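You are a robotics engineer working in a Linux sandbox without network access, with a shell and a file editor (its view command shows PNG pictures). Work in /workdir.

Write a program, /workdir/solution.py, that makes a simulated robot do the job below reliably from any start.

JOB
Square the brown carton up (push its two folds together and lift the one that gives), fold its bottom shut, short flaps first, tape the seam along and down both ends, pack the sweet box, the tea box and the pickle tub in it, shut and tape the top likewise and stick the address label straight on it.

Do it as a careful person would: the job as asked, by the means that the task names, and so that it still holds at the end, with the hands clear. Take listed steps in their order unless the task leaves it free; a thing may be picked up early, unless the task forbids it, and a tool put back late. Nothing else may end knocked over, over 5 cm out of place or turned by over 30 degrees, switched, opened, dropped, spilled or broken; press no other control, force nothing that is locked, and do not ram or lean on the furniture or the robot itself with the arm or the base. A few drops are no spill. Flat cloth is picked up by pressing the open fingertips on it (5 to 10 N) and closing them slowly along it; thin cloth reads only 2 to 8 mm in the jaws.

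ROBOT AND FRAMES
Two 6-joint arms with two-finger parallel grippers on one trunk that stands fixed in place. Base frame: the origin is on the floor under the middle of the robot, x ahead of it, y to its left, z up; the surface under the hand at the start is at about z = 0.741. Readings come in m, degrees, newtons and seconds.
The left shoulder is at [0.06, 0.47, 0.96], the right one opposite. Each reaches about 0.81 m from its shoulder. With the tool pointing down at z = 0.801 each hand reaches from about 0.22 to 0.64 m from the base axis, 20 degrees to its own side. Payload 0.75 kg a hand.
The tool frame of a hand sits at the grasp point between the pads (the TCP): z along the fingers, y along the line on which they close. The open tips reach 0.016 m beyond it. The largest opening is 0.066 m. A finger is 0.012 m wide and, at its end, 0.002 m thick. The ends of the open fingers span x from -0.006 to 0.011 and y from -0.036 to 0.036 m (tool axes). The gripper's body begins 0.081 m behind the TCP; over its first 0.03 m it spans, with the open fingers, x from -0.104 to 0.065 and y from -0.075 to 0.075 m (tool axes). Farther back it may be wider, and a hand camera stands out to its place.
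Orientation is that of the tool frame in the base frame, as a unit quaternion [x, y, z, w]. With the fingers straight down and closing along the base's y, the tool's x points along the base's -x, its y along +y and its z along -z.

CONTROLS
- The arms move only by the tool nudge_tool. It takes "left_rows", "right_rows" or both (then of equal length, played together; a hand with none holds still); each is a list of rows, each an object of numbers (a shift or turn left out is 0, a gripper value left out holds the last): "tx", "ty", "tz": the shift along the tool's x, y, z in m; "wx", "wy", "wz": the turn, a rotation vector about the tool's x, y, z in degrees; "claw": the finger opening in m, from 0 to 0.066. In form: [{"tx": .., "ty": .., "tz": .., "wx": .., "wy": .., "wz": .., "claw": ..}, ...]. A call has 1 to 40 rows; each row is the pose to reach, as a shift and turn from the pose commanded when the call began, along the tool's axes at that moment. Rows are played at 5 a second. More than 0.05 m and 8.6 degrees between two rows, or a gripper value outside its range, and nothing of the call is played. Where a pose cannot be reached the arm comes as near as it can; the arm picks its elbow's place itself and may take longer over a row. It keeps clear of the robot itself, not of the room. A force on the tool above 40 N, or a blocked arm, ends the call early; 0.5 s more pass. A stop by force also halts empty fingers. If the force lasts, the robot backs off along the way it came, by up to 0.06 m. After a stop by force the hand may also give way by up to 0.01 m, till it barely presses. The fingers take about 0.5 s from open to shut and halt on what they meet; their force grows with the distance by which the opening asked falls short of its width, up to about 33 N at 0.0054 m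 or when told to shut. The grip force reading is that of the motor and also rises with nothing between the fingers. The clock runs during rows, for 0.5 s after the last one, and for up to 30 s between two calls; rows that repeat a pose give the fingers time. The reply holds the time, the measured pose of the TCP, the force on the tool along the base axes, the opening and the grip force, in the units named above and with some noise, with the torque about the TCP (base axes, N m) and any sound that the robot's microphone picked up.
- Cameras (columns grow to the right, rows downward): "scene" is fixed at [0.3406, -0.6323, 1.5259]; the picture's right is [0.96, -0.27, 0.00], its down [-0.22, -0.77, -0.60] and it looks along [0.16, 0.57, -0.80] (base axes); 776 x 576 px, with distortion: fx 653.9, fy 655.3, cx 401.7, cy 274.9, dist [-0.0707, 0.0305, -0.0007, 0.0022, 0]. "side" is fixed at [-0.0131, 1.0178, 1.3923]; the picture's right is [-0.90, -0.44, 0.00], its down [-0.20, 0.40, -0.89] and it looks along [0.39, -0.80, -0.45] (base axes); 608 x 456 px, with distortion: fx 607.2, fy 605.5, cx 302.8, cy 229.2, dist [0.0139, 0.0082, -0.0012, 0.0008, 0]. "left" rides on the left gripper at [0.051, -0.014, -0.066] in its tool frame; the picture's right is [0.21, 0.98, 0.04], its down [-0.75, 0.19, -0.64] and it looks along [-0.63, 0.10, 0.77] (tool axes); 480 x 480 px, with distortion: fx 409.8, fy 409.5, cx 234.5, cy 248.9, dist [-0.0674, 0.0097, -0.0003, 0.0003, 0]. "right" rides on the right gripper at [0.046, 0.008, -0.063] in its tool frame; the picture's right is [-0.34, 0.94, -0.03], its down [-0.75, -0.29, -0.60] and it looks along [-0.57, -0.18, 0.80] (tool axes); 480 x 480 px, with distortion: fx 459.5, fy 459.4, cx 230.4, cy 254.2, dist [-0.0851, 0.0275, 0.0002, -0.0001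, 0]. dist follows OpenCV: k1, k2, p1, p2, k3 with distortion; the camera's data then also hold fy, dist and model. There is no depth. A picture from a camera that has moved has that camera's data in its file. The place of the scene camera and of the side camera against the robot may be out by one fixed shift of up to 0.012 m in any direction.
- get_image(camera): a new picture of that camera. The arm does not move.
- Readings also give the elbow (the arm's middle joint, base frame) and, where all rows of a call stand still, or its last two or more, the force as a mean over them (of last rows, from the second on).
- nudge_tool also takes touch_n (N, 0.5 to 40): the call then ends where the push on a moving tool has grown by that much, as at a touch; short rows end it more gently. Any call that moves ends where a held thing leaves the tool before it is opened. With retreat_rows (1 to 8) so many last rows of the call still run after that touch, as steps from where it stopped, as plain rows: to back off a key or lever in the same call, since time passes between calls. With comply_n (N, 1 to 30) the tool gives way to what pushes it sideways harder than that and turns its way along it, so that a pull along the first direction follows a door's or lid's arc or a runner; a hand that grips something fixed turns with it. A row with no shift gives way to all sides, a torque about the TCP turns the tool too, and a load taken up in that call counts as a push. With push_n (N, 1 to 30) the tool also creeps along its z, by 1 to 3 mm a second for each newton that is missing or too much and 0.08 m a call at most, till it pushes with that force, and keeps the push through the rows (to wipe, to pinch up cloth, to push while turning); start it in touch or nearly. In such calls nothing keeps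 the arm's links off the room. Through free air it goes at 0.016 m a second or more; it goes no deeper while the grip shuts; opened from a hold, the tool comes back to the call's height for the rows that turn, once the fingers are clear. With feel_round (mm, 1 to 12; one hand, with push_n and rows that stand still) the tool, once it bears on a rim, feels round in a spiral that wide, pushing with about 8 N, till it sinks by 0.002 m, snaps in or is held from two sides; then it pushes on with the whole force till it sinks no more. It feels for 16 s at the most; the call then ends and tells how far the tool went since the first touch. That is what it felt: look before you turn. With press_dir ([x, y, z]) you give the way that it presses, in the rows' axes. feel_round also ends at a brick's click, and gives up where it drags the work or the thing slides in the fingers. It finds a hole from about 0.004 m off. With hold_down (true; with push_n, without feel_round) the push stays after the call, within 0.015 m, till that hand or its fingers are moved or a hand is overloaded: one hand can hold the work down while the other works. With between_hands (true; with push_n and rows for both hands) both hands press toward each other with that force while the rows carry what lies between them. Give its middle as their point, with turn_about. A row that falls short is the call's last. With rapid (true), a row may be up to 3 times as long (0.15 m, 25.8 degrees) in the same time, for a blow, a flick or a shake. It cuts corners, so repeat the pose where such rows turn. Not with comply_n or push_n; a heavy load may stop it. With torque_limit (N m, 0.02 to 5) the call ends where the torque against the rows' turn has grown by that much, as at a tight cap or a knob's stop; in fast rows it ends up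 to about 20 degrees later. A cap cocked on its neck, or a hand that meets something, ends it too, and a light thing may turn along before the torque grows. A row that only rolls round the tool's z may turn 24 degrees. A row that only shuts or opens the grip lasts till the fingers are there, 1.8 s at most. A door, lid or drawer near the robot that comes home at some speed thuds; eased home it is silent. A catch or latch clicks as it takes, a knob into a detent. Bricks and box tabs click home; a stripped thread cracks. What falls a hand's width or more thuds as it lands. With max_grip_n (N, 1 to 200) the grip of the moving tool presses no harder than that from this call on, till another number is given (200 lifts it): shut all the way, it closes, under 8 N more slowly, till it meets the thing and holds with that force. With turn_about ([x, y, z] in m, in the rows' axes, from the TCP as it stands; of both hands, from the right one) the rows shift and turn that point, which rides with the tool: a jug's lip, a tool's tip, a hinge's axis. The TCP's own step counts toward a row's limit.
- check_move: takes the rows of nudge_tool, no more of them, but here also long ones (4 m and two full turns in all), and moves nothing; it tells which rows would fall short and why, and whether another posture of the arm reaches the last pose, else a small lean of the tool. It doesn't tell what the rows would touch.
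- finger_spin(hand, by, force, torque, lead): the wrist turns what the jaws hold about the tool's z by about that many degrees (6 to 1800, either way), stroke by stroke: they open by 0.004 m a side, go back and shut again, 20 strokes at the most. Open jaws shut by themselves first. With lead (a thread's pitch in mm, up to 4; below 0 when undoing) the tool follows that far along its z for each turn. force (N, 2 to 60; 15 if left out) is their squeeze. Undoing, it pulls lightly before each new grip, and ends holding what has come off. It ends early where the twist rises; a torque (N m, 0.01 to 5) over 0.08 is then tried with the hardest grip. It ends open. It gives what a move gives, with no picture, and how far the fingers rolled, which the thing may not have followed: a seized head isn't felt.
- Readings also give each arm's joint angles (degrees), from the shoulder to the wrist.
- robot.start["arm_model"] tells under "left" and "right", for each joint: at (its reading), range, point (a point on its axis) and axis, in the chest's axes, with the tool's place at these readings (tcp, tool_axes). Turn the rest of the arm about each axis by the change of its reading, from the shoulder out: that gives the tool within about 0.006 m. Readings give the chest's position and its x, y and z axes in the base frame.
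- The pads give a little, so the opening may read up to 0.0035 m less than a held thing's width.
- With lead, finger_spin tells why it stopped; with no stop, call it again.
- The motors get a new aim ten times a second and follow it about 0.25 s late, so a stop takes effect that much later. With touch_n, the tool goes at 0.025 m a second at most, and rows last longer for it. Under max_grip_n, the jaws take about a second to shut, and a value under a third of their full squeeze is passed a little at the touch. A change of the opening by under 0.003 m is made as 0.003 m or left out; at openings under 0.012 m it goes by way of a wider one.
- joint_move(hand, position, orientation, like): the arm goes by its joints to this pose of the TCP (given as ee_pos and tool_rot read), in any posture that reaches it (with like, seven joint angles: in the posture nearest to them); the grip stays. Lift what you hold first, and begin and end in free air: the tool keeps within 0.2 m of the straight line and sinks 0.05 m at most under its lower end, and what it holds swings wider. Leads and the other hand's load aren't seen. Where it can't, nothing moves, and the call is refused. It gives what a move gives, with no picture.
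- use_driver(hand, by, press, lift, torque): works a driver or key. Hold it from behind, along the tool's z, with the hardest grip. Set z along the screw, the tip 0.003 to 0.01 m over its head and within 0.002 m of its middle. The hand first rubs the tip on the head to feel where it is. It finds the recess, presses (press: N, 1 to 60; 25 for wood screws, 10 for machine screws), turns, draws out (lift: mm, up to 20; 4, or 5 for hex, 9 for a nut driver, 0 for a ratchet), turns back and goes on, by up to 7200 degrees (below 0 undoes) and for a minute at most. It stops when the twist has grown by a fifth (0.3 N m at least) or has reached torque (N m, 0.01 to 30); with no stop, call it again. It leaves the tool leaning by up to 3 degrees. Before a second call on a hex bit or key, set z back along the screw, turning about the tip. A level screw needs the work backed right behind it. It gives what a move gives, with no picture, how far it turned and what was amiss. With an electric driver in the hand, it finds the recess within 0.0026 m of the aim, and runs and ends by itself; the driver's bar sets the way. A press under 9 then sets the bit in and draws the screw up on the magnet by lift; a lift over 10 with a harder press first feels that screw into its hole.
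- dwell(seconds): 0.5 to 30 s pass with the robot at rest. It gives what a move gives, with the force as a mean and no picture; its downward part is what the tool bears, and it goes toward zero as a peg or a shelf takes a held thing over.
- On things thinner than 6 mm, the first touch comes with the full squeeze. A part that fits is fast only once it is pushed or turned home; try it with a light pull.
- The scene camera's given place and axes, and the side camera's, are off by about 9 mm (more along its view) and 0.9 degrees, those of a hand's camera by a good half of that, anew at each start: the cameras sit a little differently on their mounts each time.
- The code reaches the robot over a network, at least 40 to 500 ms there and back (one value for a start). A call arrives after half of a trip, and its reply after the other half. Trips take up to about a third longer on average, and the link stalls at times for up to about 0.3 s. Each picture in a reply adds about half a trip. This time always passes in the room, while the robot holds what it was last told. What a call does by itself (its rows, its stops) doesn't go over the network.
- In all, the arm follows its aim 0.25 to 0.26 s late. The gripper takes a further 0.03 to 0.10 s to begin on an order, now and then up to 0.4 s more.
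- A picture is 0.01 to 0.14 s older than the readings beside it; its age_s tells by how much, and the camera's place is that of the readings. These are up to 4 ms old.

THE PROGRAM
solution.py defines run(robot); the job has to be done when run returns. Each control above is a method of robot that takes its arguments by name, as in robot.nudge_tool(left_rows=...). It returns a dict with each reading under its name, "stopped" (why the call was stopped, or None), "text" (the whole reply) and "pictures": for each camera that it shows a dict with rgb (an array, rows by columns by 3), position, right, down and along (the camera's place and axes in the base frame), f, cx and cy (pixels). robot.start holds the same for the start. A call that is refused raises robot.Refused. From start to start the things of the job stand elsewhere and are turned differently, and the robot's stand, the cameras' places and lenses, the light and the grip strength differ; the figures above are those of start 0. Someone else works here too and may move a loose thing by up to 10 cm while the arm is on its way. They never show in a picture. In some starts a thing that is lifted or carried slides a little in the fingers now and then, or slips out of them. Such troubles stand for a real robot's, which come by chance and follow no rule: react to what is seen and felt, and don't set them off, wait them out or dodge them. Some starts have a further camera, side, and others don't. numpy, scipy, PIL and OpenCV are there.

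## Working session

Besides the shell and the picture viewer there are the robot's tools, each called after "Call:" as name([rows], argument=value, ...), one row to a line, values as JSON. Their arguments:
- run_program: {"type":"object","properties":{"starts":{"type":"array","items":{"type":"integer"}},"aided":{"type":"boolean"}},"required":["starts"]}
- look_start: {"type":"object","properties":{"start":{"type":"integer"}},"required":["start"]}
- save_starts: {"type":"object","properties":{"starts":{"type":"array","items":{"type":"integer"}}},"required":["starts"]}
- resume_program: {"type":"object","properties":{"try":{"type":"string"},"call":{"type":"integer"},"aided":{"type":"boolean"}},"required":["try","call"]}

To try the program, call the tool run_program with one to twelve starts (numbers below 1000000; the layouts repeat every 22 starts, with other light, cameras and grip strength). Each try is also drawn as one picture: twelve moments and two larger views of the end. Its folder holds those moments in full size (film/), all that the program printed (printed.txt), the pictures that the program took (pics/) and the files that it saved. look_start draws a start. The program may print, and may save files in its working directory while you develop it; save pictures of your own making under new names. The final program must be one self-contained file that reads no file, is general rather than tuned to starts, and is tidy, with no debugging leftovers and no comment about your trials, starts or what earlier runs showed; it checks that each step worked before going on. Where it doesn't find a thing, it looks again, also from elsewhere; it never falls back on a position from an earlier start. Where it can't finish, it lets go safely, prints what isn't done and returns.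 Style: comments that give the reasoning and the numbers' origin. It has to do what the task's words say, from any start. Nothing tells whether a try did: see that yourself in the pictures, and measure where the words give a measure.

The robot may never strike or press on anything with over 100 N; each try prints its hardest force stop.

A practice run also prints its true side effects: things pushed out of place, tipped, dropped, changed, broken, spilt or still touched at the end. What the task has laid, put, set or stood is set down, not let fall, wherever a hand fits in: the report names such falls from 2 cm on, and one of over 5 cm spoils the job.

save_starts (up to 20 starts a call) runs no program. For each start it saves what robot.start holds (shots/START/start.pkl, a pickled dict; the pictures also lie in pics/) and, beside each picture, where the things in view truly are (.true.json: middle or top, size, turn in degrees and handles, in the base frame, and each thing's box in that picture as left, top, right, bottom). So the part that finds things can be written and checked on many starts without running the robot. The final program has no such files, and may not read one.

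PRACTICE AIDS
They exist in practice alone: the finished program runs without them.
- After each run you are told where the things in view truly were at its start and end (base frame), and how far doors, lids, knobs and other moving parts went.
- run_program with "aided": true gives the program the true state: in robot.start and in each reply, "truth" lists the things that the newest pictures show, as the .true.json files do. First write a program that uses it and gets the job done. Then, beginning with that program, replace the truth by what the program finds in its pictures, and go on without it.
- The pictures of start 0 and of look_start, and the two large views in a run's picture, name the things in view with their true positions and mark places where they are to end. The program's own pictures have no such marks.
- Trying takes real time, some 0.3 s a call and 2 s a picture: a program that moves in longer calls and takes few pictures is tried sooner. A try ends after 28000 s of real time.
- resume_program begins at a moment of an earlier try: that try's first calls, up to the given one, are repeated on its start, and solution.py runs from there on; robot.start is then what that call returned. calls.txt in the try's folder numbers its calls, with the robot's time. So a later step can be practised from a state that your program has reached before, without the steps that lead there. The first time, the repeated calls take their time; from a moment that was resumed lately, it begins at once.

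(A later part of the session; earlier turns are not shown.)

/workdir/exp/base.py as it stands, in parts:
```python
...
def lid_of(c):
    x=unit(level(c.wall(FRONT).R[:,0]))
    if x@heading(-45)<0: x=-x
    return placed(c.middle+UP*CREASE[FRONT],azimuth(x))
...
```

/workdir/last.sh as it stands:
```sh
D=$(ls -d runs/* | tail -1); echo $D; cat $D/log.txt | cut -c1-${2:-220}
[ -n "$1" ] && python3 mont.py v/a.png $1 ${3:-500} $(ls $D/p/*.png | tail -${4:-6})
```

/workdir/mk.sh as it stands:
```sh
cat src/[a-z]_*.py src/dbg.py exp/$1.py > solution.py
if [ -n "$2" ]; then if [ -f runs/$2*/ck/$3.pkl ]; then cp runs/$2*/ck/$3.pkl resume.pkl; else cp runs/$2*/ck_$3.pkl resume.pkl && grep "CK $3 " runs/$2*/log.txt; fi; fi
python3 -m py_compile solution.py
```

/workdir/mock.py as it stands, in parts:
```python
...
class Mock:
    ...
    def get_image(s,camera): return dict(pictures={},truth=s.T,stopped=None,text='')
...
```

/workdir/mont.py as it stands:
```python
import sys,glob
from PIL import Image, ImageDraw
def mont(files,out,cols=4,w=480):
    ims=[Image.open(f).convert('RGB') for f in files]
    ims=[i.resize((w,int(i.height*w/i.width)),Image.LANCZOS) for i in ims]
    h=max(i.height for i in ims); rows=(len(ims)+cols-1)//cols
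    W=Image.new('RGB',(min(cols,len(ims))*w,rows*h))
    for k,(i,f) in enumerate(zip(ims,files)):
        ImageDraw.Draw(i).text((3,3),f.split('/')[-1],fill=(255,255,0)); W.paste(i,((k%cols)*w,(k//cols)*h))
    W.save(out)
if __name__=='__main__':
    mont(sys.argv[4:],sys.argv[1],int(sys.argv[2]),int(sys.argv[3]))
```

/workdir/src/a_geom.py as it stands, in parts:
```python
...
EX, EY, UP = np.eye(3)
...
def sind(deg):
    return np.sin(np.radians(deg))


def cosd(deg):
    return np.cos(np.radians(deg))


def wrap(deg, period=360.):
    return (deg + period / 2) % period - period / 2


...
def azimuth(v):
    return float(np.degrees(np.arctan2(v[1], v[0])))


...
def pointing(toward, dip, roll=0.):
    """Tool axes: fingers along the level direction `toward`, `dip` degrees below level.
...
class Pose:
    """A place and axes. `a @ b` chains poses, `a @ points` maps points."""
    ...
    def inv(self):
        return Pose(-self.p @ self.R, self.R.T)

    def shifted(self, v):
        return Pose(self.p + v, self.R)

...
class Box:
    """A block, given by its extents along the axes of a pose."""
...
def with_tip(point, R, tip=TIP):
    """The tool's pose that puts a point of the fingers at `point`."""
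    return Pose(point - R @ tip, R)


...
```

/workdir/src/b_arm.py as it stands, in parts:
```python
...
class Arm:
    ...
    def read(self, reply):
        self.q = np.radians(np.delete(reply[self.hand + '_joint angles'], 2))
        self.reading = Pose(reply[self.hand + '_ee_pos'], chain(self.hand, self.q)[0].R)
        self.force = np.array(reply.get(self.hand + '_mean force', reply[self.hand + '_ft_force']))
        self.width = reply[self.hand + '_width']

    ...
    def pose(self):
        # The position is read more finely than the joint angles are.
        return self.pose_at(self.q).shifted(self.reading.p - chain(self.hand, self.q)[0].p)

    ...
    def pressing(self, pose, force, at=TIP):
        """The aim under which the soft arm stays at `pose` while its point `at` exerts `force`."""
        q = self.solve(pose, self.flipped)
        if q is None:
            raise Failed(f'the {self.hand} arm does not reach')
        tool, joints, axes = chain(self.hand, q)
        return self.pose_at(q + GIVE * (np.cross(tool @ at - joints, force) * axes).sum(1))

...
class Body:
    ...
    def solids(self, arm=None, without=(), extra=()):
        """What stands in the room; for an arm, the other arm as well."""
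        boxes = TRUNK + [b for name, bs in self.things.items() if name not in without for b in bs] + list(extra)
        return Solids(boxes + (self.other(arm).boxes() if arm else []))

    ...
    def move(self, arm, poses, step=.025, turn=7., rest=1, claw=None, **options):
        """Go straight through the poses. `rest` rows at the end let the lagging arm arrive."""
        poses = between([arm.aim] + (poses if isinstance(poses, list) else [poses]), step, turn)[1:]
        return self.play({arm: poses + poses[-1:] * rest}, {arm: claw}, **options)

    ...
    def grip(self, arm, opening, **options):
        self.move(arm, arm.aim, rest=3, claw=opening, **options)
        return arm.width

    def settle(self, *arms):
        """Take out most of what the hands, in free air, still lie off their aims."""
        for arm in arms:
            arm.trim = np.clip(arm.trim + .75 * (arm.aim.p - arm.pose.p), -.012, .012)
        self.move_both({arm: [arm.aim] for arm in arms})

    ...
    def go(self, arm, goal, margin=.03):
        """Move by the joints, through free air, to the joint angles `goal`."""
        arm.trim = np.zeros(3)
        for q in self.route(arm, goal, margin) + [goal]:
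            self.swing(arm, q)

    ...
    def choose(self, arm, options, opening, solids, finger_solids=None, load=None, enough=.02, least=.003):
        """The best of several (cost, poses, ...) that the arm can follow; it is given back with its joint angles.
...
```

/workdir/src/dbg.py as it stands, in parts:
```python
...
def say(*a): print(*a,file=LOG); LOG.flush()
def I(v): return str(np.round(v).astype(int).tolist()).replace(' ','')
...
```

View /workdir/v/a.png

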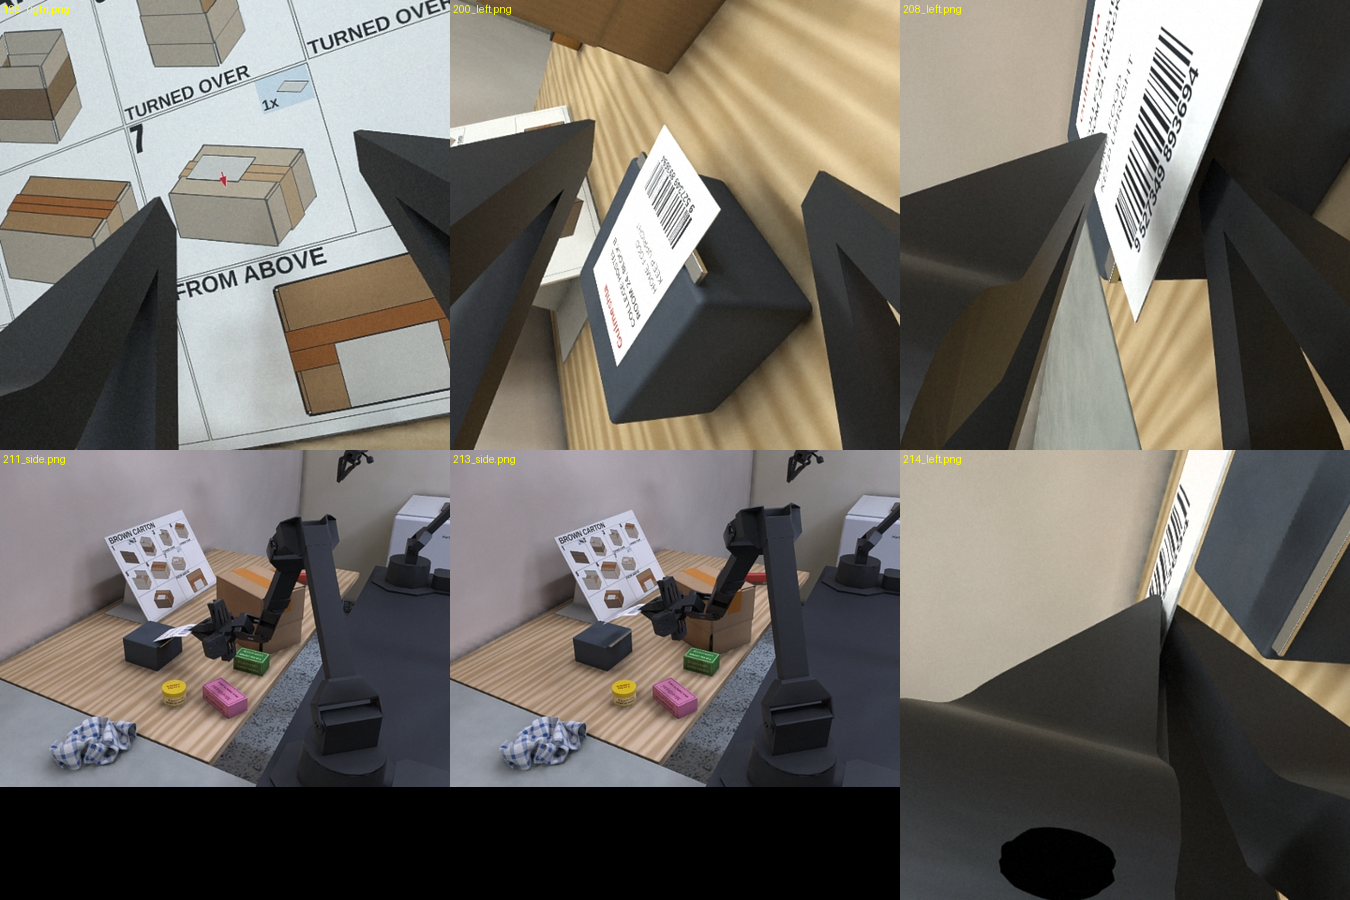

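```bash
cd /workdir && for e in 18 20 22 24 25 26; do echo "#### e$e"; awk '/^def (main|shorts|longs|[a-z_]*)\(/{name=$2} {print}' exp/e$e.py | python3 -c "
import sys,re
t=sys.stdin.read(); base=set(open('exp/base.py').read().split('\n'))
print('\n'.join(l for l in t.split('\n') if l not in base))"; done
```

```text
#### e18
def shorts(b):
    L,R=b.arms; c=true_carton(b); lid=lid_of(c); x,y=lid.R[:,0],lid.R[:,1]
    longs=[c.flap_box(k,BOTTOM) for k in(FRONT,BACK)]
    Rr=pointing(y,76,0); tipr=TIP+EY*OPEN/2*np.sign(Rr[:,1]@x)
    pr=[with_tip(on_flap(lid,EX,f,np.interp(f,[0,80,90],[.062,.068,.07]),-.016)[0],Rr,tipr) for f in FS]
    pl=[with_tip(on_flap(lid,-EX,f,.052,-.008)[0],pointing(x,35,180),np.array([.008,0,.0155])) for f in FS]
    qr,wr=b.choose(R,[(0,[pr[0].shifted(x*.02+UP*.05),pr[0].shifted(x*.02)]+pr)],OPEN,b.solids(without=['carton'],extra=longs),least=-.01)
    ql,wl=b.choose(L,[(0,[pl[0].shifted(-x*.03)]+pl)],.03,b.solids(without=['carton'],extra=longs),least=-.01)
    b.grip(R,OPEN); b.grip(L,.03); b.go(R,qr[0]); b.go(L,ql[0]); b.move_both({L:[wl[2]],R:[wr[1]]}); b.settle(L,R); row('set',L,R)
    ps=[L.pressing(p,flap_force(lid,-EX,f,.052,True)) for p,f in zip(pl,FS)]
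    for i,j in((2,6),(6,8),(8,9),(9,10)):
        b.move(L,ps[i:j],step=.008); row(FS[j-1],L)
    ps=[R.pressing(p,flap_force(lid,EX,f,.065),tipr) for p,f in zip(pr,FS)]
    hold=[L.pressing(pl[-1],-UP*14-level(flap_force(lid,EX,f,.065))) for f in FS]
    for i,j in((0,1),(1,2),(2,3),(3,5),(5,7),(7,9)):
        b.move_both({L:hold[i:j],R:ps[i:j]},step=.008); row(FS[j-1],L,R)
    mid=with_tip(lid@[0,-.016,-.002],Rr)
    b.move(R,[R.pressing(mid.shifted(UP*.003),-UP*5),R.pressing(mid,-UP*20)],step=.005); row('R flat',R)
    b.robot.get_image(camera='right'); b.robot.get_image(camera='scene')
    b.move(L,[wl[-1].shifted(UP*.015),wl[-1].shifted(UP*.03-x*.09)]); row('L off',R)
def longs(b):
    L,R=b.arms; c=true_carton(b); lid=lid_of(c); x,y=lid.R[:,0],lid.R[:,1]
    if min(c.flaps[LEFT,BOTTOM],c.flaps[RIGHT,BOTTOM])<75 and 'mock' not in os.getcwd(): raise Failed('short')
    pl=[with_tip(on_flap(lid,EY,f,.062,-.08)[0],pointing(rot(UP,-25*cosd(f))@x,40,180)) for f in FS]
    b.move(L,[pl[0].shifted(y*.02-x*.06),pl[0].shifted(y*.02)],claw=0); b.settle(L)
    ps=[L.pressing(p,flap_force(lid,EY,f,.062)) for p,f in zip(pl,FS)]
    hold=[R.pressing(R.pose,-UP*20-level(flap_force(lid,EY,f,.062))) for f in FS]
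    for i,j in((0,2),(2,4),(4,7),(7,10)):
        b.move_both({R:hold[i:j],L:ps[i:j]},step=.008); row(FS[j-1],L,R)
    b.move(L,L.pressing(pl[-1],-UP*16)); row('L hold',L); b.robot.get_image(camera='scene')
    b.move(R,R.pose.back(.11)); row('R off',L)
    c=true_carton(b); lid2=lid_of(c)
    pr=[with_tip(on_flap(lid2,-EY,f,.062,-.02)[0],pointing(y,62,0)) for f in FS]
    b.move(R,[pr[0].shifted(-y*.025+UP*.05),pr[0].shifted(-y*.02)],claw=0); b.settle(R)
    ps=[R.pressing(p,flap_force(lid2,-EY,f,.062)) for p,f in zip(pr,FS)]
    hold=[L.pressing(L.pose,-UP*16-level(flap_force(lid,-EY,f,.062))) for f in FS]
    for i,j in((0,2),(2,4),(4,7),(7,10)):
        b.move_both({L:hold[i:j],R:ps[i:j]},step=.008); row(FS[j-1],L,R)
    b.move(R,R.pressing(pr[-1],-UP*14)); row('R hold',L,R); b.robot.get_image(camera='scene')
def main(b):
    if 'mock' in os.getcwd():
        goal=standing([.42,-.08],-27,90,.741); globals()['true_carton']=lambda b:(b.things.update(carton=goal.boxes()),goal)[1]
    shorts(b); checkpoint(b,'shorts'); longs(b); checkpoint(b,'longs')
#### e20
def shorts(b):
    L,R=b.arms; c=true_carton(b); lid=lid_of(c); x,y=lid.R[:,0],lid.R[:,1]
    longs=[c.flap_box(k,BOTTOM) for k in(FRONT,BACK)]
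    Rr=pointing(y,76,0); tipr=TIP+EY*OPEN/2*np.sign(Rr[:,1]@x)
    pr=[with_tip(on_flap(lid,EX,f,np.interp(f,[0,80,90],[.062,.068,.07]),-.016)[0],Rr,tipr) for f in FS]
    pl=[with_tip(on_flap(lid,-EX,f,.052,-.008)[0],pointing(x,35,180),np.array([.008,0,.0155])) for f in FS]
    qr,wr=b.choose(R,[(0,[pr[0].shifted(x*.02+UP*.05),pr[0].shifted(x*.02)]+pr)],OPEN,b.solids(without=['carton'],extra=longs),least=-.01)
    ql,wl=b.choose(L,[(0,[pl[0].shifted(-x*.03)]+pl)],.03,b.solids(without=['carton'],extra=longs),least=-.01)
    b.grip(R,OPEN); b.grip(L,.03); b.go(R,qr[0]); b.go(L,ql[0]); b.move_both({L:[wl[2]],R:[wr[1]]}); b.settle(L,R); row('set',L,R)
    ps=[L.pressing(p,flap_force(lid,-EX,f,.052,True)) for p,f in zip(pl,FS)]
    for i,j in((2,6),(6,8),(8,9),(9,10)):
        b.move(L,ps[i:j],step=.008); row(FS[j-1],L)
    ps=[R.pressing(p,flap_force(lid,EX,f,.065),tipr) for p,f in zip(pr,FS)]
    hold=[L.pressing(pl[-1],-UP*14-level(flap_force(lid,EX,f,.065))) for f in FS]
    for i,j in((0,1),(1,2),(2,3),(3,5),(5,7),(7,9)):
        b.move_both({L:hold[i:j],R:ps[i:j]},step=.008); row(FS[j-1],L,R)
    mid=with_tip(lid@[0,-.016,-.002],Rr)
    b.move(R,[R.pressing(mid.shifted(UP*.003),-UP*5),R.pressing(mid,-UP*20)],step=.005); row('R flat',R)
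    b.robot.get_image(camera='right'); b.robot.get_image(camera='scene')
    b.move(L,[wl[-1].shifted(UP*.015),wl[-1].shifted(UP*.03-x*.09)]); row('L off',R)
def corner(roll): return np.array([.010 if roll else -.001,0,.0155])
def longs(b):
    L,R=b.arms; c=true_carton(b); lid=lid_of(c); x,y=lid.R[:,0],lid.R[:,1]
    for roll in(180,0):
      for dip in(58,):
        pl=[with_tip(on_flap(lid,EY,f,np.interp(f,[40,90],[.06,.052]),-.075)[0],pointing(rot(UP,-20*cosd(f))@x,dip-12*cosd(f),roll),corner(roll)) for f in FS]
        opts.append((.01*(roll==0),[pl[0].shifted(y*.025)]+pl,roll))
    b.grip(L,0); q,w,roll=b.choose(L,opts,0,b.solids(L,without=['carton'])); say(roll,I(np.degrees(q[0])),I(np.degrees(q[-1]))); b.go(L,q[0]); pl=w[1:]; tip=corner(roll)
    ps=[L.pressing(p,flap_force(lid,EY,f,.06)) for p,f in zip(pl,FS)]
    hold=[R.pressing(R.pose,-UP*14-.7*level(flap_force(lid,EY,f,.062))) for f in FS]
    b.move_both({R:hold,L:ps},step=.008); row('far',L,R)
    b.move(L,L.pressing(pl[-1],-UP*14)); row('L hold',L)
    b.move(R,R.pose.back(.13)); b.grip(R,0)
    c=true_carton(b); lid2=lid_of(c); opts=[]
    for xx in(-.04,-.02,0):
      for dip in(62,55,48):
        for roll in(0,180):
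            pr=[with_tip(on_flap(lid2,-EY,f,.06,xx)[0],pointing(y,dip-10*cosd(f),roll)) for f in FS]
            opts.append((xx*.2-dip*.0001,[pr[0].shifted(-y*.025)]+pr,(xx,dip,roll)))
    q,w,o=b.choose(R,opts,0,b.solids(R,without=['carton'])); say(o); b.go(R,q[0]); pr=w[1:]
    ps=[R.pressing(p,flap_force(lid2,-EY,f,.06)) for p,f in zip(pr,FS)]
    hold=[L.pressing(pl[-1],-UP*14-.8*level(flap_force(lid,-EY,f,.062))) for f in FS]
    for i,j in((0,2),(2,4),(4,10)):
        b.move_both({L:hold[i:j],R:ps[i:j]},step=.008); row(FS[j-1],L,R)
    b.move(R,R.pressing(pr[-1],-UP*14)); row('R hold',L,R)
    at=pl[-1]@tip; R0=pl[-1].R; s=np.sign(R0[:,1]@y); W=.048
    ws=np.r_[0,0,np.linspace(.012,W,6),W,W,W,W]; ts=[5,10,10,10,10,10,10,10,10,5,0,0]
    rows=[L.pressing(with_tip(at,rot(x,-t)@R0,tip+EY*s*w/2),-UP*(14 if k<9 else 22),tip+EY*s*w/2*(k<9)) for k,(w,t) in enumerate(zip(ws,ts))]
    b.play({L:rows},{L:ws}); row('spread',L,R)
    b.move(R,R.pose.back(.08)); row('R off',L)
def main(b):
    L,R=b.arms
    if 'mock' in os.getcwd():
        goal=standing([.42,-.08],-27,90,.741); globals()['true_carton']=lambda b:(b.things.update(carton=goal.boxes()),goal)[1]
    longs(b); true_carton(b); checkpoint(b,'longs')
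#### e22
    t=SPY.now.get('red tape gun'); R=b.right
    if t: return f"gun in hand {I((R.pose@GRIP.inv()).inv()@t['centre']*1e3)} roller {I(lid.inv()@(R.pose@GRIP.inv()@ROLLER)*1e3)}"
    return f"roller {I(lid.inv()@(R.pose@GRIP.inv()@ROLLER)*1e3)}"
def main(b):
    L,R=b.arms; c=true_carton(b); lid=lid_of(c); x,y=lid.R[:,0],lid.R[:,1]
    g=placed((.468,-.494,.770),21)@GRIP
    q,w=b.choose(R,[(0,[g.back(.07),g])],.04,b.solids(R),least=-.003); b.grip(R,.04); b.go(R,q[0]); b.move(R,g); b.settle(R); b.grip(R,0); row(f'grip {R.width}',R); say(SPY.now.get('red tape gun'))
    R.holding=True; del b.things['gun']; b.move(R,g.back(.08),rest=3); row('lift '+gun_state(b,lid),R); R.load=[k.moved(GRIP.inv()) for k in GUN_BOXES]
    way=[gun_at(lid,.109+.012+.025,-.04,110),gun_at(lid,.121,0,110),gun_at(lid,.109,.014,80),gun_at(lid,-.109,.014,50),gun_at(lid,-.121,-.07,20),gun_at(lid,-.121,-.07,70)]
    q,w=b.choose(R,[(0,[p@GRIP for p in way])],R.width,b.solids(),least=-.1); say(I(np.degrees(q[0])),I(np.degrees(q[-1])))
    b.go(R,q[0],margin=.02); b.wait(.5); row('at wall '+gun_state(b,lid),R); say(SPY.now.get('red tape gun')); b.settle(R); b.settle(R); row(gun_state(b,lid),R)
    b.robot.get_image(camera='scene'); b.robot.get_image(camera='side')
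    for xx in(.121,.116,.110):
        b.move(R,gun_at(lid,xx,-.04,110)@GRIP,step=.006); row(gun_state(b,lid),R)
    b.move(R,gun_at(lid,.112,-.01,110)@GRIP,step=.006); row(gun_state(b,lid),R)
    b.robot.get_image(camera='scene'); say([n for n in SPY.now if 'carton' not in n])
#### e24
    t=SPY.now.get('red tape gun'); R=b.right
    if t: return f"gun in hand {I((R.pose@GRIP.inv()).inv()@t['centre']*1e3)} roller {I(lid.inv()@(R.pose@GRIP.inv()@ROLLER)*1e3)}"
    return f"roller {I(lid.inv()@(R.pose@GRIP.inv()@ROLLER)*1e3)}"
def main(b):
    L,R=b.arms; c=b.c; lid=lid_of(c); x,y=lid.R[:,0],lid.R[:,1]
    at=GRIP.inv()@ROLLER
    def g(xx,z,e,F=(0,0,0)): return R.pressing(gun_at(lid,xx,z,e)@GRIP,lid.R@F,at)
    b.move(R,g(.04,.014,85,(0,0,-6)),step=.008); row(gun_state(b,lid),L,R)
    P=L.pose; b.move(L,P,step=.01); row('L light',L); b.move(L,P.back(.03),step=.01); row('L off',L); b.wait(2); row('wait',L)
    hold=with_tip(lid@[0,.058,.002],pointing(-y,58,180),np.array([.01,0,.0155]))
    opts=[(abs(a)*1e-4+(r==180)*.005,[h.back(.04),h],a,r) for a in(0,20,40) for r in(0,180) for h in [with_tip(lid@[0,.058,.002],pointing(rot(UP,a)@-y,55,r))]]
    b.move(L,P.back(.08)); b.grip(L,.05)
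    q,w,a,r=b.choose(L,opts,.05,b.solids(L,without=['carton']),least=-.05); say(a,r,L.clearance(q[-1],.05,b.solids(L,without=['carton'])))
    b.robot.get_image(camera='scene')
    b.park(L)
    for xx,e in((0,80),(-.04,70),(-.08,60),(-.105,55)):
        b.move(R,g(xx,.014,e,(-2,0,-8)),step=.008); row(gun_state(b,lid),R)
    b.robot.get_image(camera='scene'); b.robot.get_image(camera='side')
#### e25
    t=SPY.now.get('red tape gun'); R=b.right
    if t: return f"gun in hand {I((R.pose@GRIP.inv()).inv()@t['centre']*1e3)} roller {I(lid.inv()@(R.pose@GRIP.inv()@ROLLER)*1e3)}"
    return f"roller {I(lid.inv()@(R.pose@GRIP.inv()@ROLLER)*1e3)}"
def main(b):
    L,R=b.arms; c=true_carton(b); lid=lid_of(c); x,y=lid.R[:,0],lid.R[:,1]
    at=GRIP.inv()@ROLLER
    def g(xx,z,e,F=(0,0,0)): return R.pressing(gun_at(lid,xx,z,e)@GRIP,lid.R@F,at)
    opts=[(abs(a)*1e-4+(r==180)*.005,[h.back(.04),h],a,r) for a in(0,20,40) for r in(0,180) for h in [with_tip(lid@[0.0,.05,.002],pointing(rot(UP,a)@-y,60,r))]]
    q,w,a,r=b.choose(L,opts,.05,b.solids(L,without=['carton']),least=-.05); say(a,r)
    b.go(L,q[0]); b.move(L,[w[1],L.pressing(w[1],-UP*16)],step=.01); row('hold',L,R)
    b.move(R,g(-.107,.014,35,(-2,0,-5)),step=.008); row(gun_state(b,lid),L,R)
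    for a in(45,90):
        b.move(R,[g(-.109-.012*sind(k),.002+.012*cosd(k),35-k/9,(5*sind(k)-2*cosd(k),0,-5*cosd(k))) for k in(a-22,a)],step=.005); row(gun_state(b,lid),L,R)
    for z in(-.03,-.065):
        b.move(R,g(-.121,z,25,(5,0,0)),step=.006); row(gun_state(b,lid),L,R)
    b.robot.get_image(camera='side')
    for e in(40,50,60,70):
        b.move(R,g(-.121,-.065,e,(5,0,0)),step=.006,turn=3); row(f'{e} '+gun_state(b,lid),L,R)
    b.robot.get_image(camera='side')
#### e26
def main(b):
    L,R=b.arms; c=b.c; lid=lid_of(c); x,y=lid.R[:,0],lid.R[:,1]
    at=GRIP.inv()@ROLLER
    def g(xx,z,e,F=(0,0,0)): return R.pressing(gun_at(lid,xx,z,e)@GRIP,lid.R@F,at)
    for z,e,f in((-.04,110,4),(-.04,110,8),(-.04,110,12),(-.025,110,12),(-.005,110,12)):
        b.move(R,g(.121,z,e,(-f,0,0)),step=.004,turn=3); row(gun_state(b,lid),R)
    b.move(R,g(.16,-.005,100),step=.006,turn=3); row(gun_state(b,lid),R)
    b.robot.get_image(camera='scene'); b.robot.get_image(camera='side')
```

```bash
cd /workdir && for e in 23 27 29 30; do echo "#### e$e"; cat exp/e$e.py | python3 -c "
import sys,re
t=sys.stdin.read(); base=set(open('exp/base.py').read().split('\n'))
print('\n'.join(l for l in t.split('\n') if l not in base))"; done
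```

```text
#### e23
    t=SPY.now.get('red tape gun'); R=b.right
    if t: return f"gun in hand {I((R.pose@GRIP.inv()).inv()@t['centre']*1e3)} roller {I(lid.inv()@(R.pose@GRIP.inv()@ROLLER)*1e3)}"
    return f"roller {I(lid.inv()@(R.pose@GRIP.inv()@ROLLER)*1e3)}"
def main(b):
    L,R=b.arms; c=b.c; lid=lid_of(c); x,y=lid.R[:,0],lid.R[:,1]
    # round the corner
    way=[gun_at(lid,.109+.006*cosd(a),.002+.006*sind(a),110-a/3)@GRIP for a in(0,30,60,90)]
    b.move(R,way,step=.005); row(gun_state(b,lid),R)
    for xx,e in((.09,75),(.05,68),(.01,60)):
        b.move(R,gun_at(lid,xx,.008,e)@GRIP,step=.008); row(gun_state(b,lid),L,R)
    b.robot.get_image(camera='scene'); b.robot.get_image(camera='side'); b.robot.get_image(camera='right'); b.robot.get_image(camera='left'); say([n for n in SPY.now if 'carton' not in n])
#### e27
def main(b):
    L,R=b.arms; c=b.c; lid=lid_of(c); Z=.741; W={L:0.,R:OPEN}; off=.028
    A=placed(c.middle-UP*off,azimuth(lid.R[:,0])); H=placed((.41,-.06,Z+.21),-20); B=placed((.42,-.06,Z+LID+off),-20)
    stages=[(A,0,22),(A.shifted(UP*.03),0,22),(H,0,0)]+[(H,t,0) for t in range(15,181,15)]+[(B.shifted(UP*.06),180,22),(B.shifted(UP*.012),180,22),(B.shifted(-UP*.002),180,22)]
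    def hand(arm,F,t,dip,s):
        n=-SIDE[arm.hand]*F.R[:,1]
        if arm is L: t,dip=180,18
        Rr=rot(UP,18*(arm is L))@rot(np.cross(UP,n),dip)@rot(F.R[:,1],s*t)@pointing(n,0,0)
        return with_tip(F.p-n*(WIDTH/2+BOARD+.0055*sind(dip)),Rr),n
    for s in(1,-1):
        try:
            plan={}
            for a in b.arms:
                w=[hand(a,*st,s)[0] for st in stages]; plan[a]=b.choose(a,[(0,[w[0].back(.03)]+w)],W[a],b.solids(without=['carton']))
            break
        except Failed: pass
    for a in b.arms: say(s,I(np.degrees(plan[a][0][0])),I(np.degrees(plan[a][0][-1]))); b.grip(a,W[a]); b.go(a,plan[a][0][0])
    b.move_both({a:[plan[a][1][1].shifted(-.006*hand(a,*stages[0],s)[1])] for a in b.arms}); b.settle(L,R); row('set',L,R)
    P={a:[a.pressing(p,n*8) for p,n in(hand(a,*st,s) for st in stages)] for a in b.arms}
    def st(): 
        k=true_carton(b,False); return f"top{I(k.pose.R[:,1]*100)} tips {I((L.pose@TIP-k.middle)@k.pose.R*1e3)}{I((R.pose@TIP-k.middle)@k.pose.R*1e3)}"
    for i,j in((0,1),(1,2),(2,3),(3,9),(9,15),(15,17),(17,18)):
        b.move_both({a:P[a][i:j] for a in b.arms},step=.012 if i else .004); row(f'{j} '+st(),L,R)
        if j==15 and b.c.pose.R[2,1]<.8 and 'mock' not in os.getcwd(): return
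    b.move_both({a:[a.pose,a.pose.back(.04)] for a in b.arms},step=.008); row('off',L,R); b.robot.get_image(camera='scene')
#### e29
END='top'
def main(b):
    L,R=b.arms; c=true_carton(b); lid=lid_of(c); x,y=lid.R[:,0],lid.R[:,1]; Z=.741
    F=np.arange(20,-81,-10.); plan={}
    for a in b.arms:
        s=EY*SIDE[a.hand]; opts=[]
        for az in(0,20,40):
          for roll in(0,180):
            Rr=pointing(rot(UP,az*SIDE[a.hand])@lid.R@-s,68,roll)
            w=[with_tip(p+n*.006,Rr) for p,n in(on_flap(lid,s,f,.058) for f in F)]
            opts.append((az*1e-4+roll*1e-5,[w[0].shifted(UP*.05)]+w))
        b.grip(a,0); plan[a]=b.choose(a,opts,0,b.solids(a,without=['carton'])); b.go(a,plan[a][0][0])
    b.move_both({a:[plan[a][1][1]] for a in b.arms}); row('in',L,R)
    P={a:[a.pressing(p,(.43+.14*abs(f)/90)/.058*np.clip(-f/10,0,1)*-on_flap(lid,EY*SIDE[a.hand],f,0)[1]) for p,f in zip(plan[a][1][1:],F)] for a in b.arms}
    for i,j in((1,4),(4,7),(7,9),(9,11)):
        b.move_both({a:P[a][i:j] for a in b.arms},step=.008); row(F[j-1],L,R)
    b.move_both({a:[a.pose,a.pose.shifted(UP*.09)] for a in b.arms},step=.012); row('off',L,R)
    b.park(R); c=true_carton(b); lid=lid_of(c); x,y=lid.R[:,0],lid.R[:,1]
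    t=SPY.T['sweet box']; h=t['size'][2]; del b.things['sweet box']
    for al in(90,80,70,60):
      for dip in(80,70,60):
        O=placed(np.r_[(lid@[-.02,0,0])[:2],Z+.008],azimuth(x)-al); G=with_tip(np.array([0,0,h-.02]),pointing(EX,dip,180))
        opts.append(((90-al)*2e-4,[(O@G).shifted(UP*.19+y*.03),O@G],G,al,dip))
    q,w,G,al,dip=b.choose(L,opts,OPEN,b.solids(L)); say(al,dip)
    q2,w2=b.choose(L,[(0,[p.shifted(UP*.05),p]) for k in(0,180) for p in[placed(np.r_[t['centre'][:2],Z],t['yaw']+k)@G]],OPEN,b.solids(L))
    b.grip(L,OPEN); b.go(L,q2[0]); b.settle(L); b.move(L,w2[1],step=.012); b.grip(L,0,max_grip_n=10); L.holding=True; row(f"grip {L.width} {t['size']} {b.reply['left_grip_force']}",L)
    L.load=[k.moved(L.pose.inv()) for k in tbox(t)]; b.move(L,w2[0]); b.go(L,q[0]); b.settle(L); row('over',L)
    b.move(L,w[1].shifted(UP*.02),step=.015); b.settle(L); row('low',L); b.move(L,w[1].shifted(-UP*.003),step=.005); row('down',L); say(SPY.now.get('sweet box'))
    L.holding=False; L.load=[]; b.grip(L,OPEN)
    P=w[1].shifted(UP*.004); P2=P.turned(y,25,P@[0,0,-.085]); b.move(L,[P,P2],step=.008); row('shove',L); say(I(lid.inv()@SPY.T['sweet box']['centre']*1e3),SPY.T['sweet box']['yaw'])
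    b.move(L,[P2.shifted(UP*.04),P.shifted(UP*.06),w[0]]); row('out',L); b.robot.get_image(camera='left'); b.robot.get_image(camera='scene')
#### e30
END='top'
def main(b):
    L,R=b.arms; c=true_carton(b); lid=lid_of(c); x,y=lid.R[:,0],lid.R[:,1]; Z=.741
    t=SPY.T['sweet box']; h=t['size'][2]; del b.things['sweet box']
    for al in(90,80,70,60,50):
      for dip,off in((85,0),(78,0),(72,.01),(66,.018)):
        O=placed(np.r_[(lid@[.0,-.015,0])[:2],Z+.008],azimuth(x)-al); G=with_tip(np.array([off,0,h-.02]),pointing(EX,dip,180))
        opts.append(((90-al)*2e-4,[(O@G).shifted(UP*.12+y*.02),O@G],G,al,dip))
    q,w,G,al,dip=b.choose(L,opts,OPEN,b.solids(L)); say(al,dip)
    q2,w2=b.choose(L,[(0,[p.shifted(UP*.05),p]) for k in(0,180) for p in[placed(np.r_[t['centre'][:2],Z],t['yaw']+k)@G]],OPEN,b.solids(L))
    b.grip(L,OPEN); b.go(L,q2[0]); b.settle(L); b.move(L,w2[1],step=.012); b.grip(L,0,max_grip_n=10); L.holding=True; row(f"grip {L.width} {t['size']} {b.reply['left_grip_force']}",L)
    L.load=[k.moved(L.pose.inv()) for k in tbox(t)]; b.move(L,w2[0]); b.go(L,q[0]); b.settle(L); row('over',L)
    b.move(L,w[1].shifted(UP*.02),step=.015); b.settle(L); row('low',L); b.move(L,w[1].shifted(-UP*.003),step=.005); row('down',L); say(SPY.now.get('sweet box'))
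    L.holding=False; L.load=[]; b.grip(L,OPEN)
    P=w[1].shifted(UP*.004); P2=P.turned(y,-25,P@[0,0,-.085]).shifted(x*.02); b.move(L,[P,P2],step=.008); row('shove',L); say(I(lid.inv()@SPY.T['sweet box']['centre']*1e3),SPY.T['sweet box']['yaw'])
    b.move(L,[P2.shifted(UP*.04),P.shifted(UP*.06),w[0]]); row('out',L); b.robot.get_image(camera='left'); b.robot.get_image(camera='scene')
```

```bash
cd /workdir && (cat exp/base.py; cat <<'EOF'
def lab(tag,arm,lid):
    t=SPY.now.get('address label') or {}
    say(tag,f'#{SPY.n}',I((arm.pose.p-arm.aim.p)*1e3),arm.width,t and (I(lid.inv()@t['centre']*1e3),round(wrap(t['yaw']-azimuth(lid.R[:,0])+90,180),1),t.get('tilt'),t.get('foot_top_z'),{k:v for k,v in t.items() if k not in('name','centre','yaw','tilt','foot_top_z','size')}))
def main(b):
    L,R=b.arms; c=b.c; lid=lid_of(c); x,y=lid.R[:,0],lid.R[:,1]; Y=.03
    Rl=pointing(x,30,90)
    w=[with_tip(lid@[.057-.096*cosd(a),Y,.004+.096*sind(a)],Rl) for a in(43,35,27,19,11,3)]
    q,w=b.choose(L,[(0,[w[0].shifted(UP*.03)]+w)],0,b.solids(L),least=-.005)
    L.load=[Box(Pose(),(-.04,.04),(-.03,.03),(0,.11))]; b.go(L,q[0],margin=.015); b.settle(L); lab('over',L,lid); L.load=[]
    b.move(L,w[1:3],step=.006); lab('touch',L,lid)
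    b.move(L,w[3:],step=.006); lab('down',L,lid); b.robot.get_image(camera='side')
    opts=[(r*1e-5+abs(d-75)*1e-4,[p.shifted(UP*.04),p]) for r in(0,180) for d in(60,68,75,82) for p in[with_tip(lid@[.03,Y,.002],pointing(y,d,r))]]
    b.grip(R,.03); q2,w2=b.choose(R,opts,.03,b.solids(R,without=['carton'])); b.go(R,q2[0]); b.robot.get_image(camera='right')
    b.move(R,[w2[1],R.pressing(w2[1],-UP*10)],step=.008); lab('pressed',R,lid)
    L.holding=False; b.move(L,w[-1].shifted(UP*.006),claw=.012,rest=3); lab('open',L,lid)
    b.move(L,w[-1].shifted(UP*.007-x*.035),step=.005); lab('back',L,lid); b.robot.get_image(camera='side')
    b.move(L,L.aim.shifted(UP*.04-x*.04)); b.move(R,[w2[1],w2[0]],step=.008); lab('off',R,lid); b.robot.get_image(camera='right'); b.robot.get_image(camera='left'); b.robot.get_image(camera='side')
EOF
) > exp/e32.py && sh mk.sh e32 048 212 && python3 mock.py r
```

```text
over #215 [0,1,6] 0.0 ('[-8,271,-25]', 26.4, 30, [0.868, 0.919], {})
touch #216 [-1,2,3] 0.0 ('[-8,271,-25]', 26.4, 30, [0.868, 0.919], {})
down #217 [-2,3,-5] 0.0 ('[-8,271,-25]', 26.4, 30, [0.868, 0.919], {})
pressed #222 [-3,0,-8] 0.03 ('[-8,271,-25]', 26.4, 30, [0.868, 0.919], {})
open #223 [-1,1,5] 0.012 ('[-8,271,-25]', 26.4, 30, [0.868, 0.919], {})
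back #224 [-1,3,7] 0.012 ('[-8,271,-25]', 26.4, 30, [0.868, 0.919], {})
off #227 [-1,2,8] 0.03 ('[-8,271,-25]', 26.4, 30, [0.868, 0.919], {})
real 0
```

Call:
resume_program(try="048_start0", call=212, aided=true)

```text
start 0: the program ran to its end; ended at 439 s after 18 calls; force stops 0; side effects: none; picture: runs/049_start0/film.png
truly, at the start (base frame, m): brown carton middle [0.477, -0.1, 0.743], turned -93.0 degrees; sweet box middle [0.367, 0.255, 0.76], turned -28.0 degrees; brown carton inside top [0.432, -0.098, 0.82], turned -93.0 degrees; tea box middle [0.37, 0.083, 0.762], turned 177.0 degrees; pickle tub middle [0.48, 0.294, 0.761], turned -135.0 degrees; address label middle [0.605, 0.148, 0.816], turned -93.0 degrees; brown carton left bottom flap middle [0.394, -0.066, 0.75], turned to 0.0 degrees (shut 90.0, open 0.0); brown carton front bottom flap middle [0.388, -0.096, 0.743], turned to 0.0 degrees (shut 90.0, open 0.0); brown carton back bottom flap middle [0.38, -0.245, 0.752], turned to 0.0 degrees (shut 90.0, open 0.0); brown carton left wall middle [0.478, -0.07, 0.75], turned to 2.0 degrees (shut 90.0, open 0.0); brown carton right bottom flap middle [0.383, -0.276, 0.746], turned to -0.0 degrees (shut 90.0, open 0.0); brown carton back wall middle [0.469, -0.25, 0.752], turned to 178.0 degrees (shut 90.0, open 0.0); brown carton right wall middle [0.467, -0.28, 0.746], turned to 2.0 degrees (shut 90.0, open 0.0); brown carton left top flap middle [0.563, -0.075, 0.75], turned to 0.0 degrees (shut 90.0, open 0.0); brown carton front top flap middle [0.566, -0.105, 0.743], turned to 0.0 degrees (shut 90.0, open 0.0); brown carton back top flap middle [0.558, -0.255, 0.752], turned to 0.0 degrees (shut 90.0, open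 0.0)
truly, at the end (base frame, m): brown carton middle [0.387, -0.157, 0.868], turned -30.0 degrees; sweet box middle [0.367, 0.255, 0.76], turned -28.0 degrees; brown carton inside top [0.425, -0.09, 0.912], turned -30.0 degrees; tea box middle [0.37, 0.086, 0.762], turned 179.0 degrees; pickle tub middle [0.48, 0.294, 0.761], turned -135.0 degrees; address label middle [0.442, -0.061, 0.921], turned -119.0 degrees; brown carton back bottom flap middle [0.441, -0.055, 0.918], turned to 90.3 degrees (shut 90.0, open 0.0); brown carton right bottom flap middle [0.483, -0.124, 0.915], turned to 90.0 degrees (shut 90.0, open 0.0); brown carton front bottom flap middle [0.406, -0.123, 0.918], turned to 90.2 degrees (shut 90.0, open 0.0); brown carton left bottom flap middle [0.364, -0.054, 0.915], turned to 90.0 degrees (shut 90.0, open 0.0); brown carton left wall middle [0.331, -0.036, 0.868], turned to 91.0 degrees (shut 90.0, open 0.0); brown carton back wall middle [0.46, -0.022, 0.868], turned to 89.0 degrees (shut 90.0, open 0.0); brown carton right wall middle [0.516, -0.142, 0.868], turned to 91.0 degrees (shut 90.0, open 0.0); brown carton left top flap middle [0.33, -0.036, 0.783], turned to -1.3 degrees (shut 90.0, open 0.0); brown carton back top flap middle [0.46, -0.022, 0.779], turned to 0.5 degrees (shut 90.0, open 0.0); brown carton right top flap middle [0.516, -0.142, 0.783], turned to 0.3 degrees (shut 90.0, open 0.0)
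truly, parts that move: brown carton left bottom flap turns from 90 (shut) to 0 (open) degrees: 0 at the start, 0 to 90 on the way, 90 at the end; brown carton front bottom flap turns from 90 (shut) to 0 (open) degrees: 0 at the start, 0 to 90.2 on the way, 90.2 at the end; brown carton back bottom flap turns from 90 (shut) to 0 (open) degrees: 0 at the start, 0 to 90.3 on the way, 90.3 at the end; brown carton left wall turns from 90 (shut) to 0 (open) degrees: 2 at the start, 2 to 91 on the way, 91 at the end; brown carton right bottom flap turns from 90 (shut) to 0 (open) degrees: -0 at the start, -0 to 90 on the way, 90 at the end; brown carton back wall turns from 90 (shut) to 0 (open) degrees: 178 at the start, 89 to 178 on the way, 89 at the end; brown carton right wall turns from 90 (shut) to 0 (open) degrees: 2 at the start, 2 to 91 on the way, 91 at the end; brown carton left top flap turns from 90 (shut) to 0 (open) degrees: 0 at the start, -1.3 to 0 on the way, -1.3 at the end
```

```bash
cd /workdir && sh last.sh 3 220 450 6
```

```text
runs/049_start0
over #215 [0,-1,0] 0.0 ('[16,29,72]', 0.4, 43, [0.953, 1.026], {})
touch #216 [3,1,-1] 0.0 ('[13,33,34]', 0.4, 36, [0.92, 0.984], {})
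down #217 [3,-1,4] 0.0 ('[4,32,12]', 0.4, 0, [0.92, 0.939], {})
pressed #222 [4,4,23] 0.0297 ('[5,32,11]', 0.4, 0, [0.92, 0.939], {})
open #223 [1,1,-6] 0.012 ('[2,33,6]', 0.4, 0, [0.92, 0.929], {})
back #224 [1,0,-2] 0.012 ('[2,33,4]', 0.4, 0, [0.92, 0.923], {})
off #227 [-1,0,-3] 0.0297 ('[2,33,3]', 0.4, 0, [0.92, 0.922], {})
real 45
```

View /workdir/v/a.png

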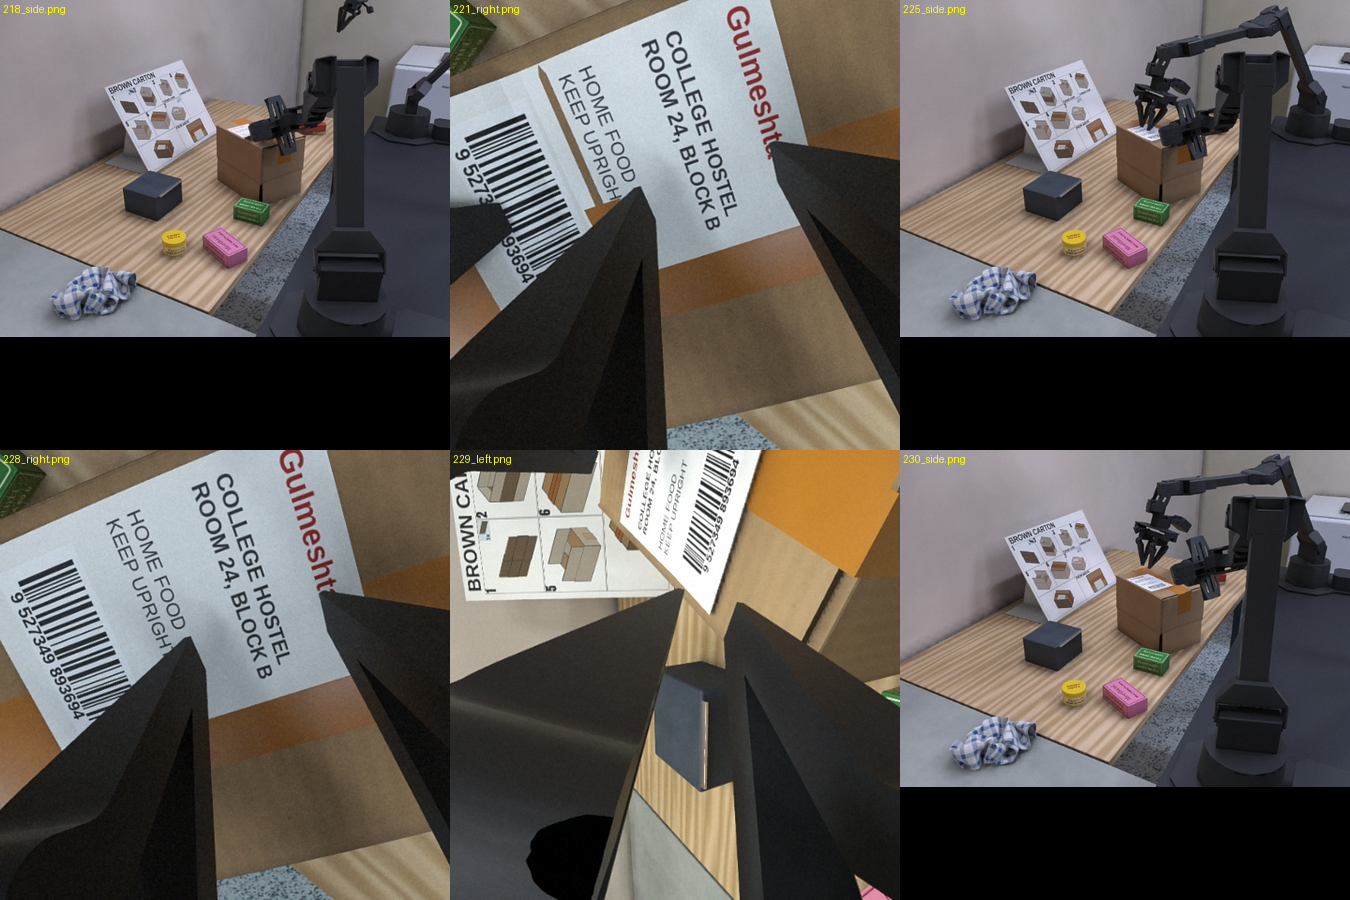

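```bash
cd /workdir && cat an/layouts.py && python3 an/layouts.py; ls -t v | head -3; python3 mont.py v/b.png 6 320 $(for i in $(seq 0 23); do echo shots/$i/pics/000_scene.png; done)
```

```text
exec(open('an/lib.py').read())
import json
ims=[]
for s in range(20):
    st=pickle.load(open(f'shots/{s}/start.pkl','rb')); T={}
    for f in glob.glob(f'shots/{s}/pics/*.true.json'):
        for t in json.load(open(f))['things']: T[t['name']]=t
    z=T['brown carton']['foot_top_z'][0]; res=.004
    ys=np.arange(.55,-.95,-res); xs=np.arange(1.0,0,-res)
    P=np.stack(np.broadcast_arrays(xs[:,None],ys[None,:],z),-1)
    pic=st['pictures']['scene']; uv=proj(pic,np.array(pic['position']),axes(pic),P).astype(np.float32)
    im=cv2.remap(pic['rgb'],uv[...,0],uv[...,1],cv2.INTER_AREA)
    px=lambda p:(int((.55-p[1])/res),int((1-p[0])/res))
    for n in('sweet box','tea box','pickle tub','label feeder','red tape gun','leaflet','brown carton'):
        if n in T:
            t=T[n]; A=Rz(np.radians(t['yaw']))
            cv2.polylines(im,[np.array([px(t['centre']+A@[i*t['size'][0]/2,j*t['size'][1]/2,0]) for i,j in((1,1),(1,-1),(-1,-1),(-1,1))])],True,(255,0,255))
    for h in SIDE: cv2.circle(im,px(shoulder(h)),int(.6/res),(0,255,255)); cv2.circle(im,px(shoulder(h)),4,(0,255,255),-1)
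    cv2.putText(im,str(s),(5,20),0,.7,(255,255,0),2); ims.append(im)
cv2.imwrite('v/a.png',np.vstack([np.hstack(ims[i:i+4]) for i in range(0,20,4)])[...,::-1])
a.png
b.png
```

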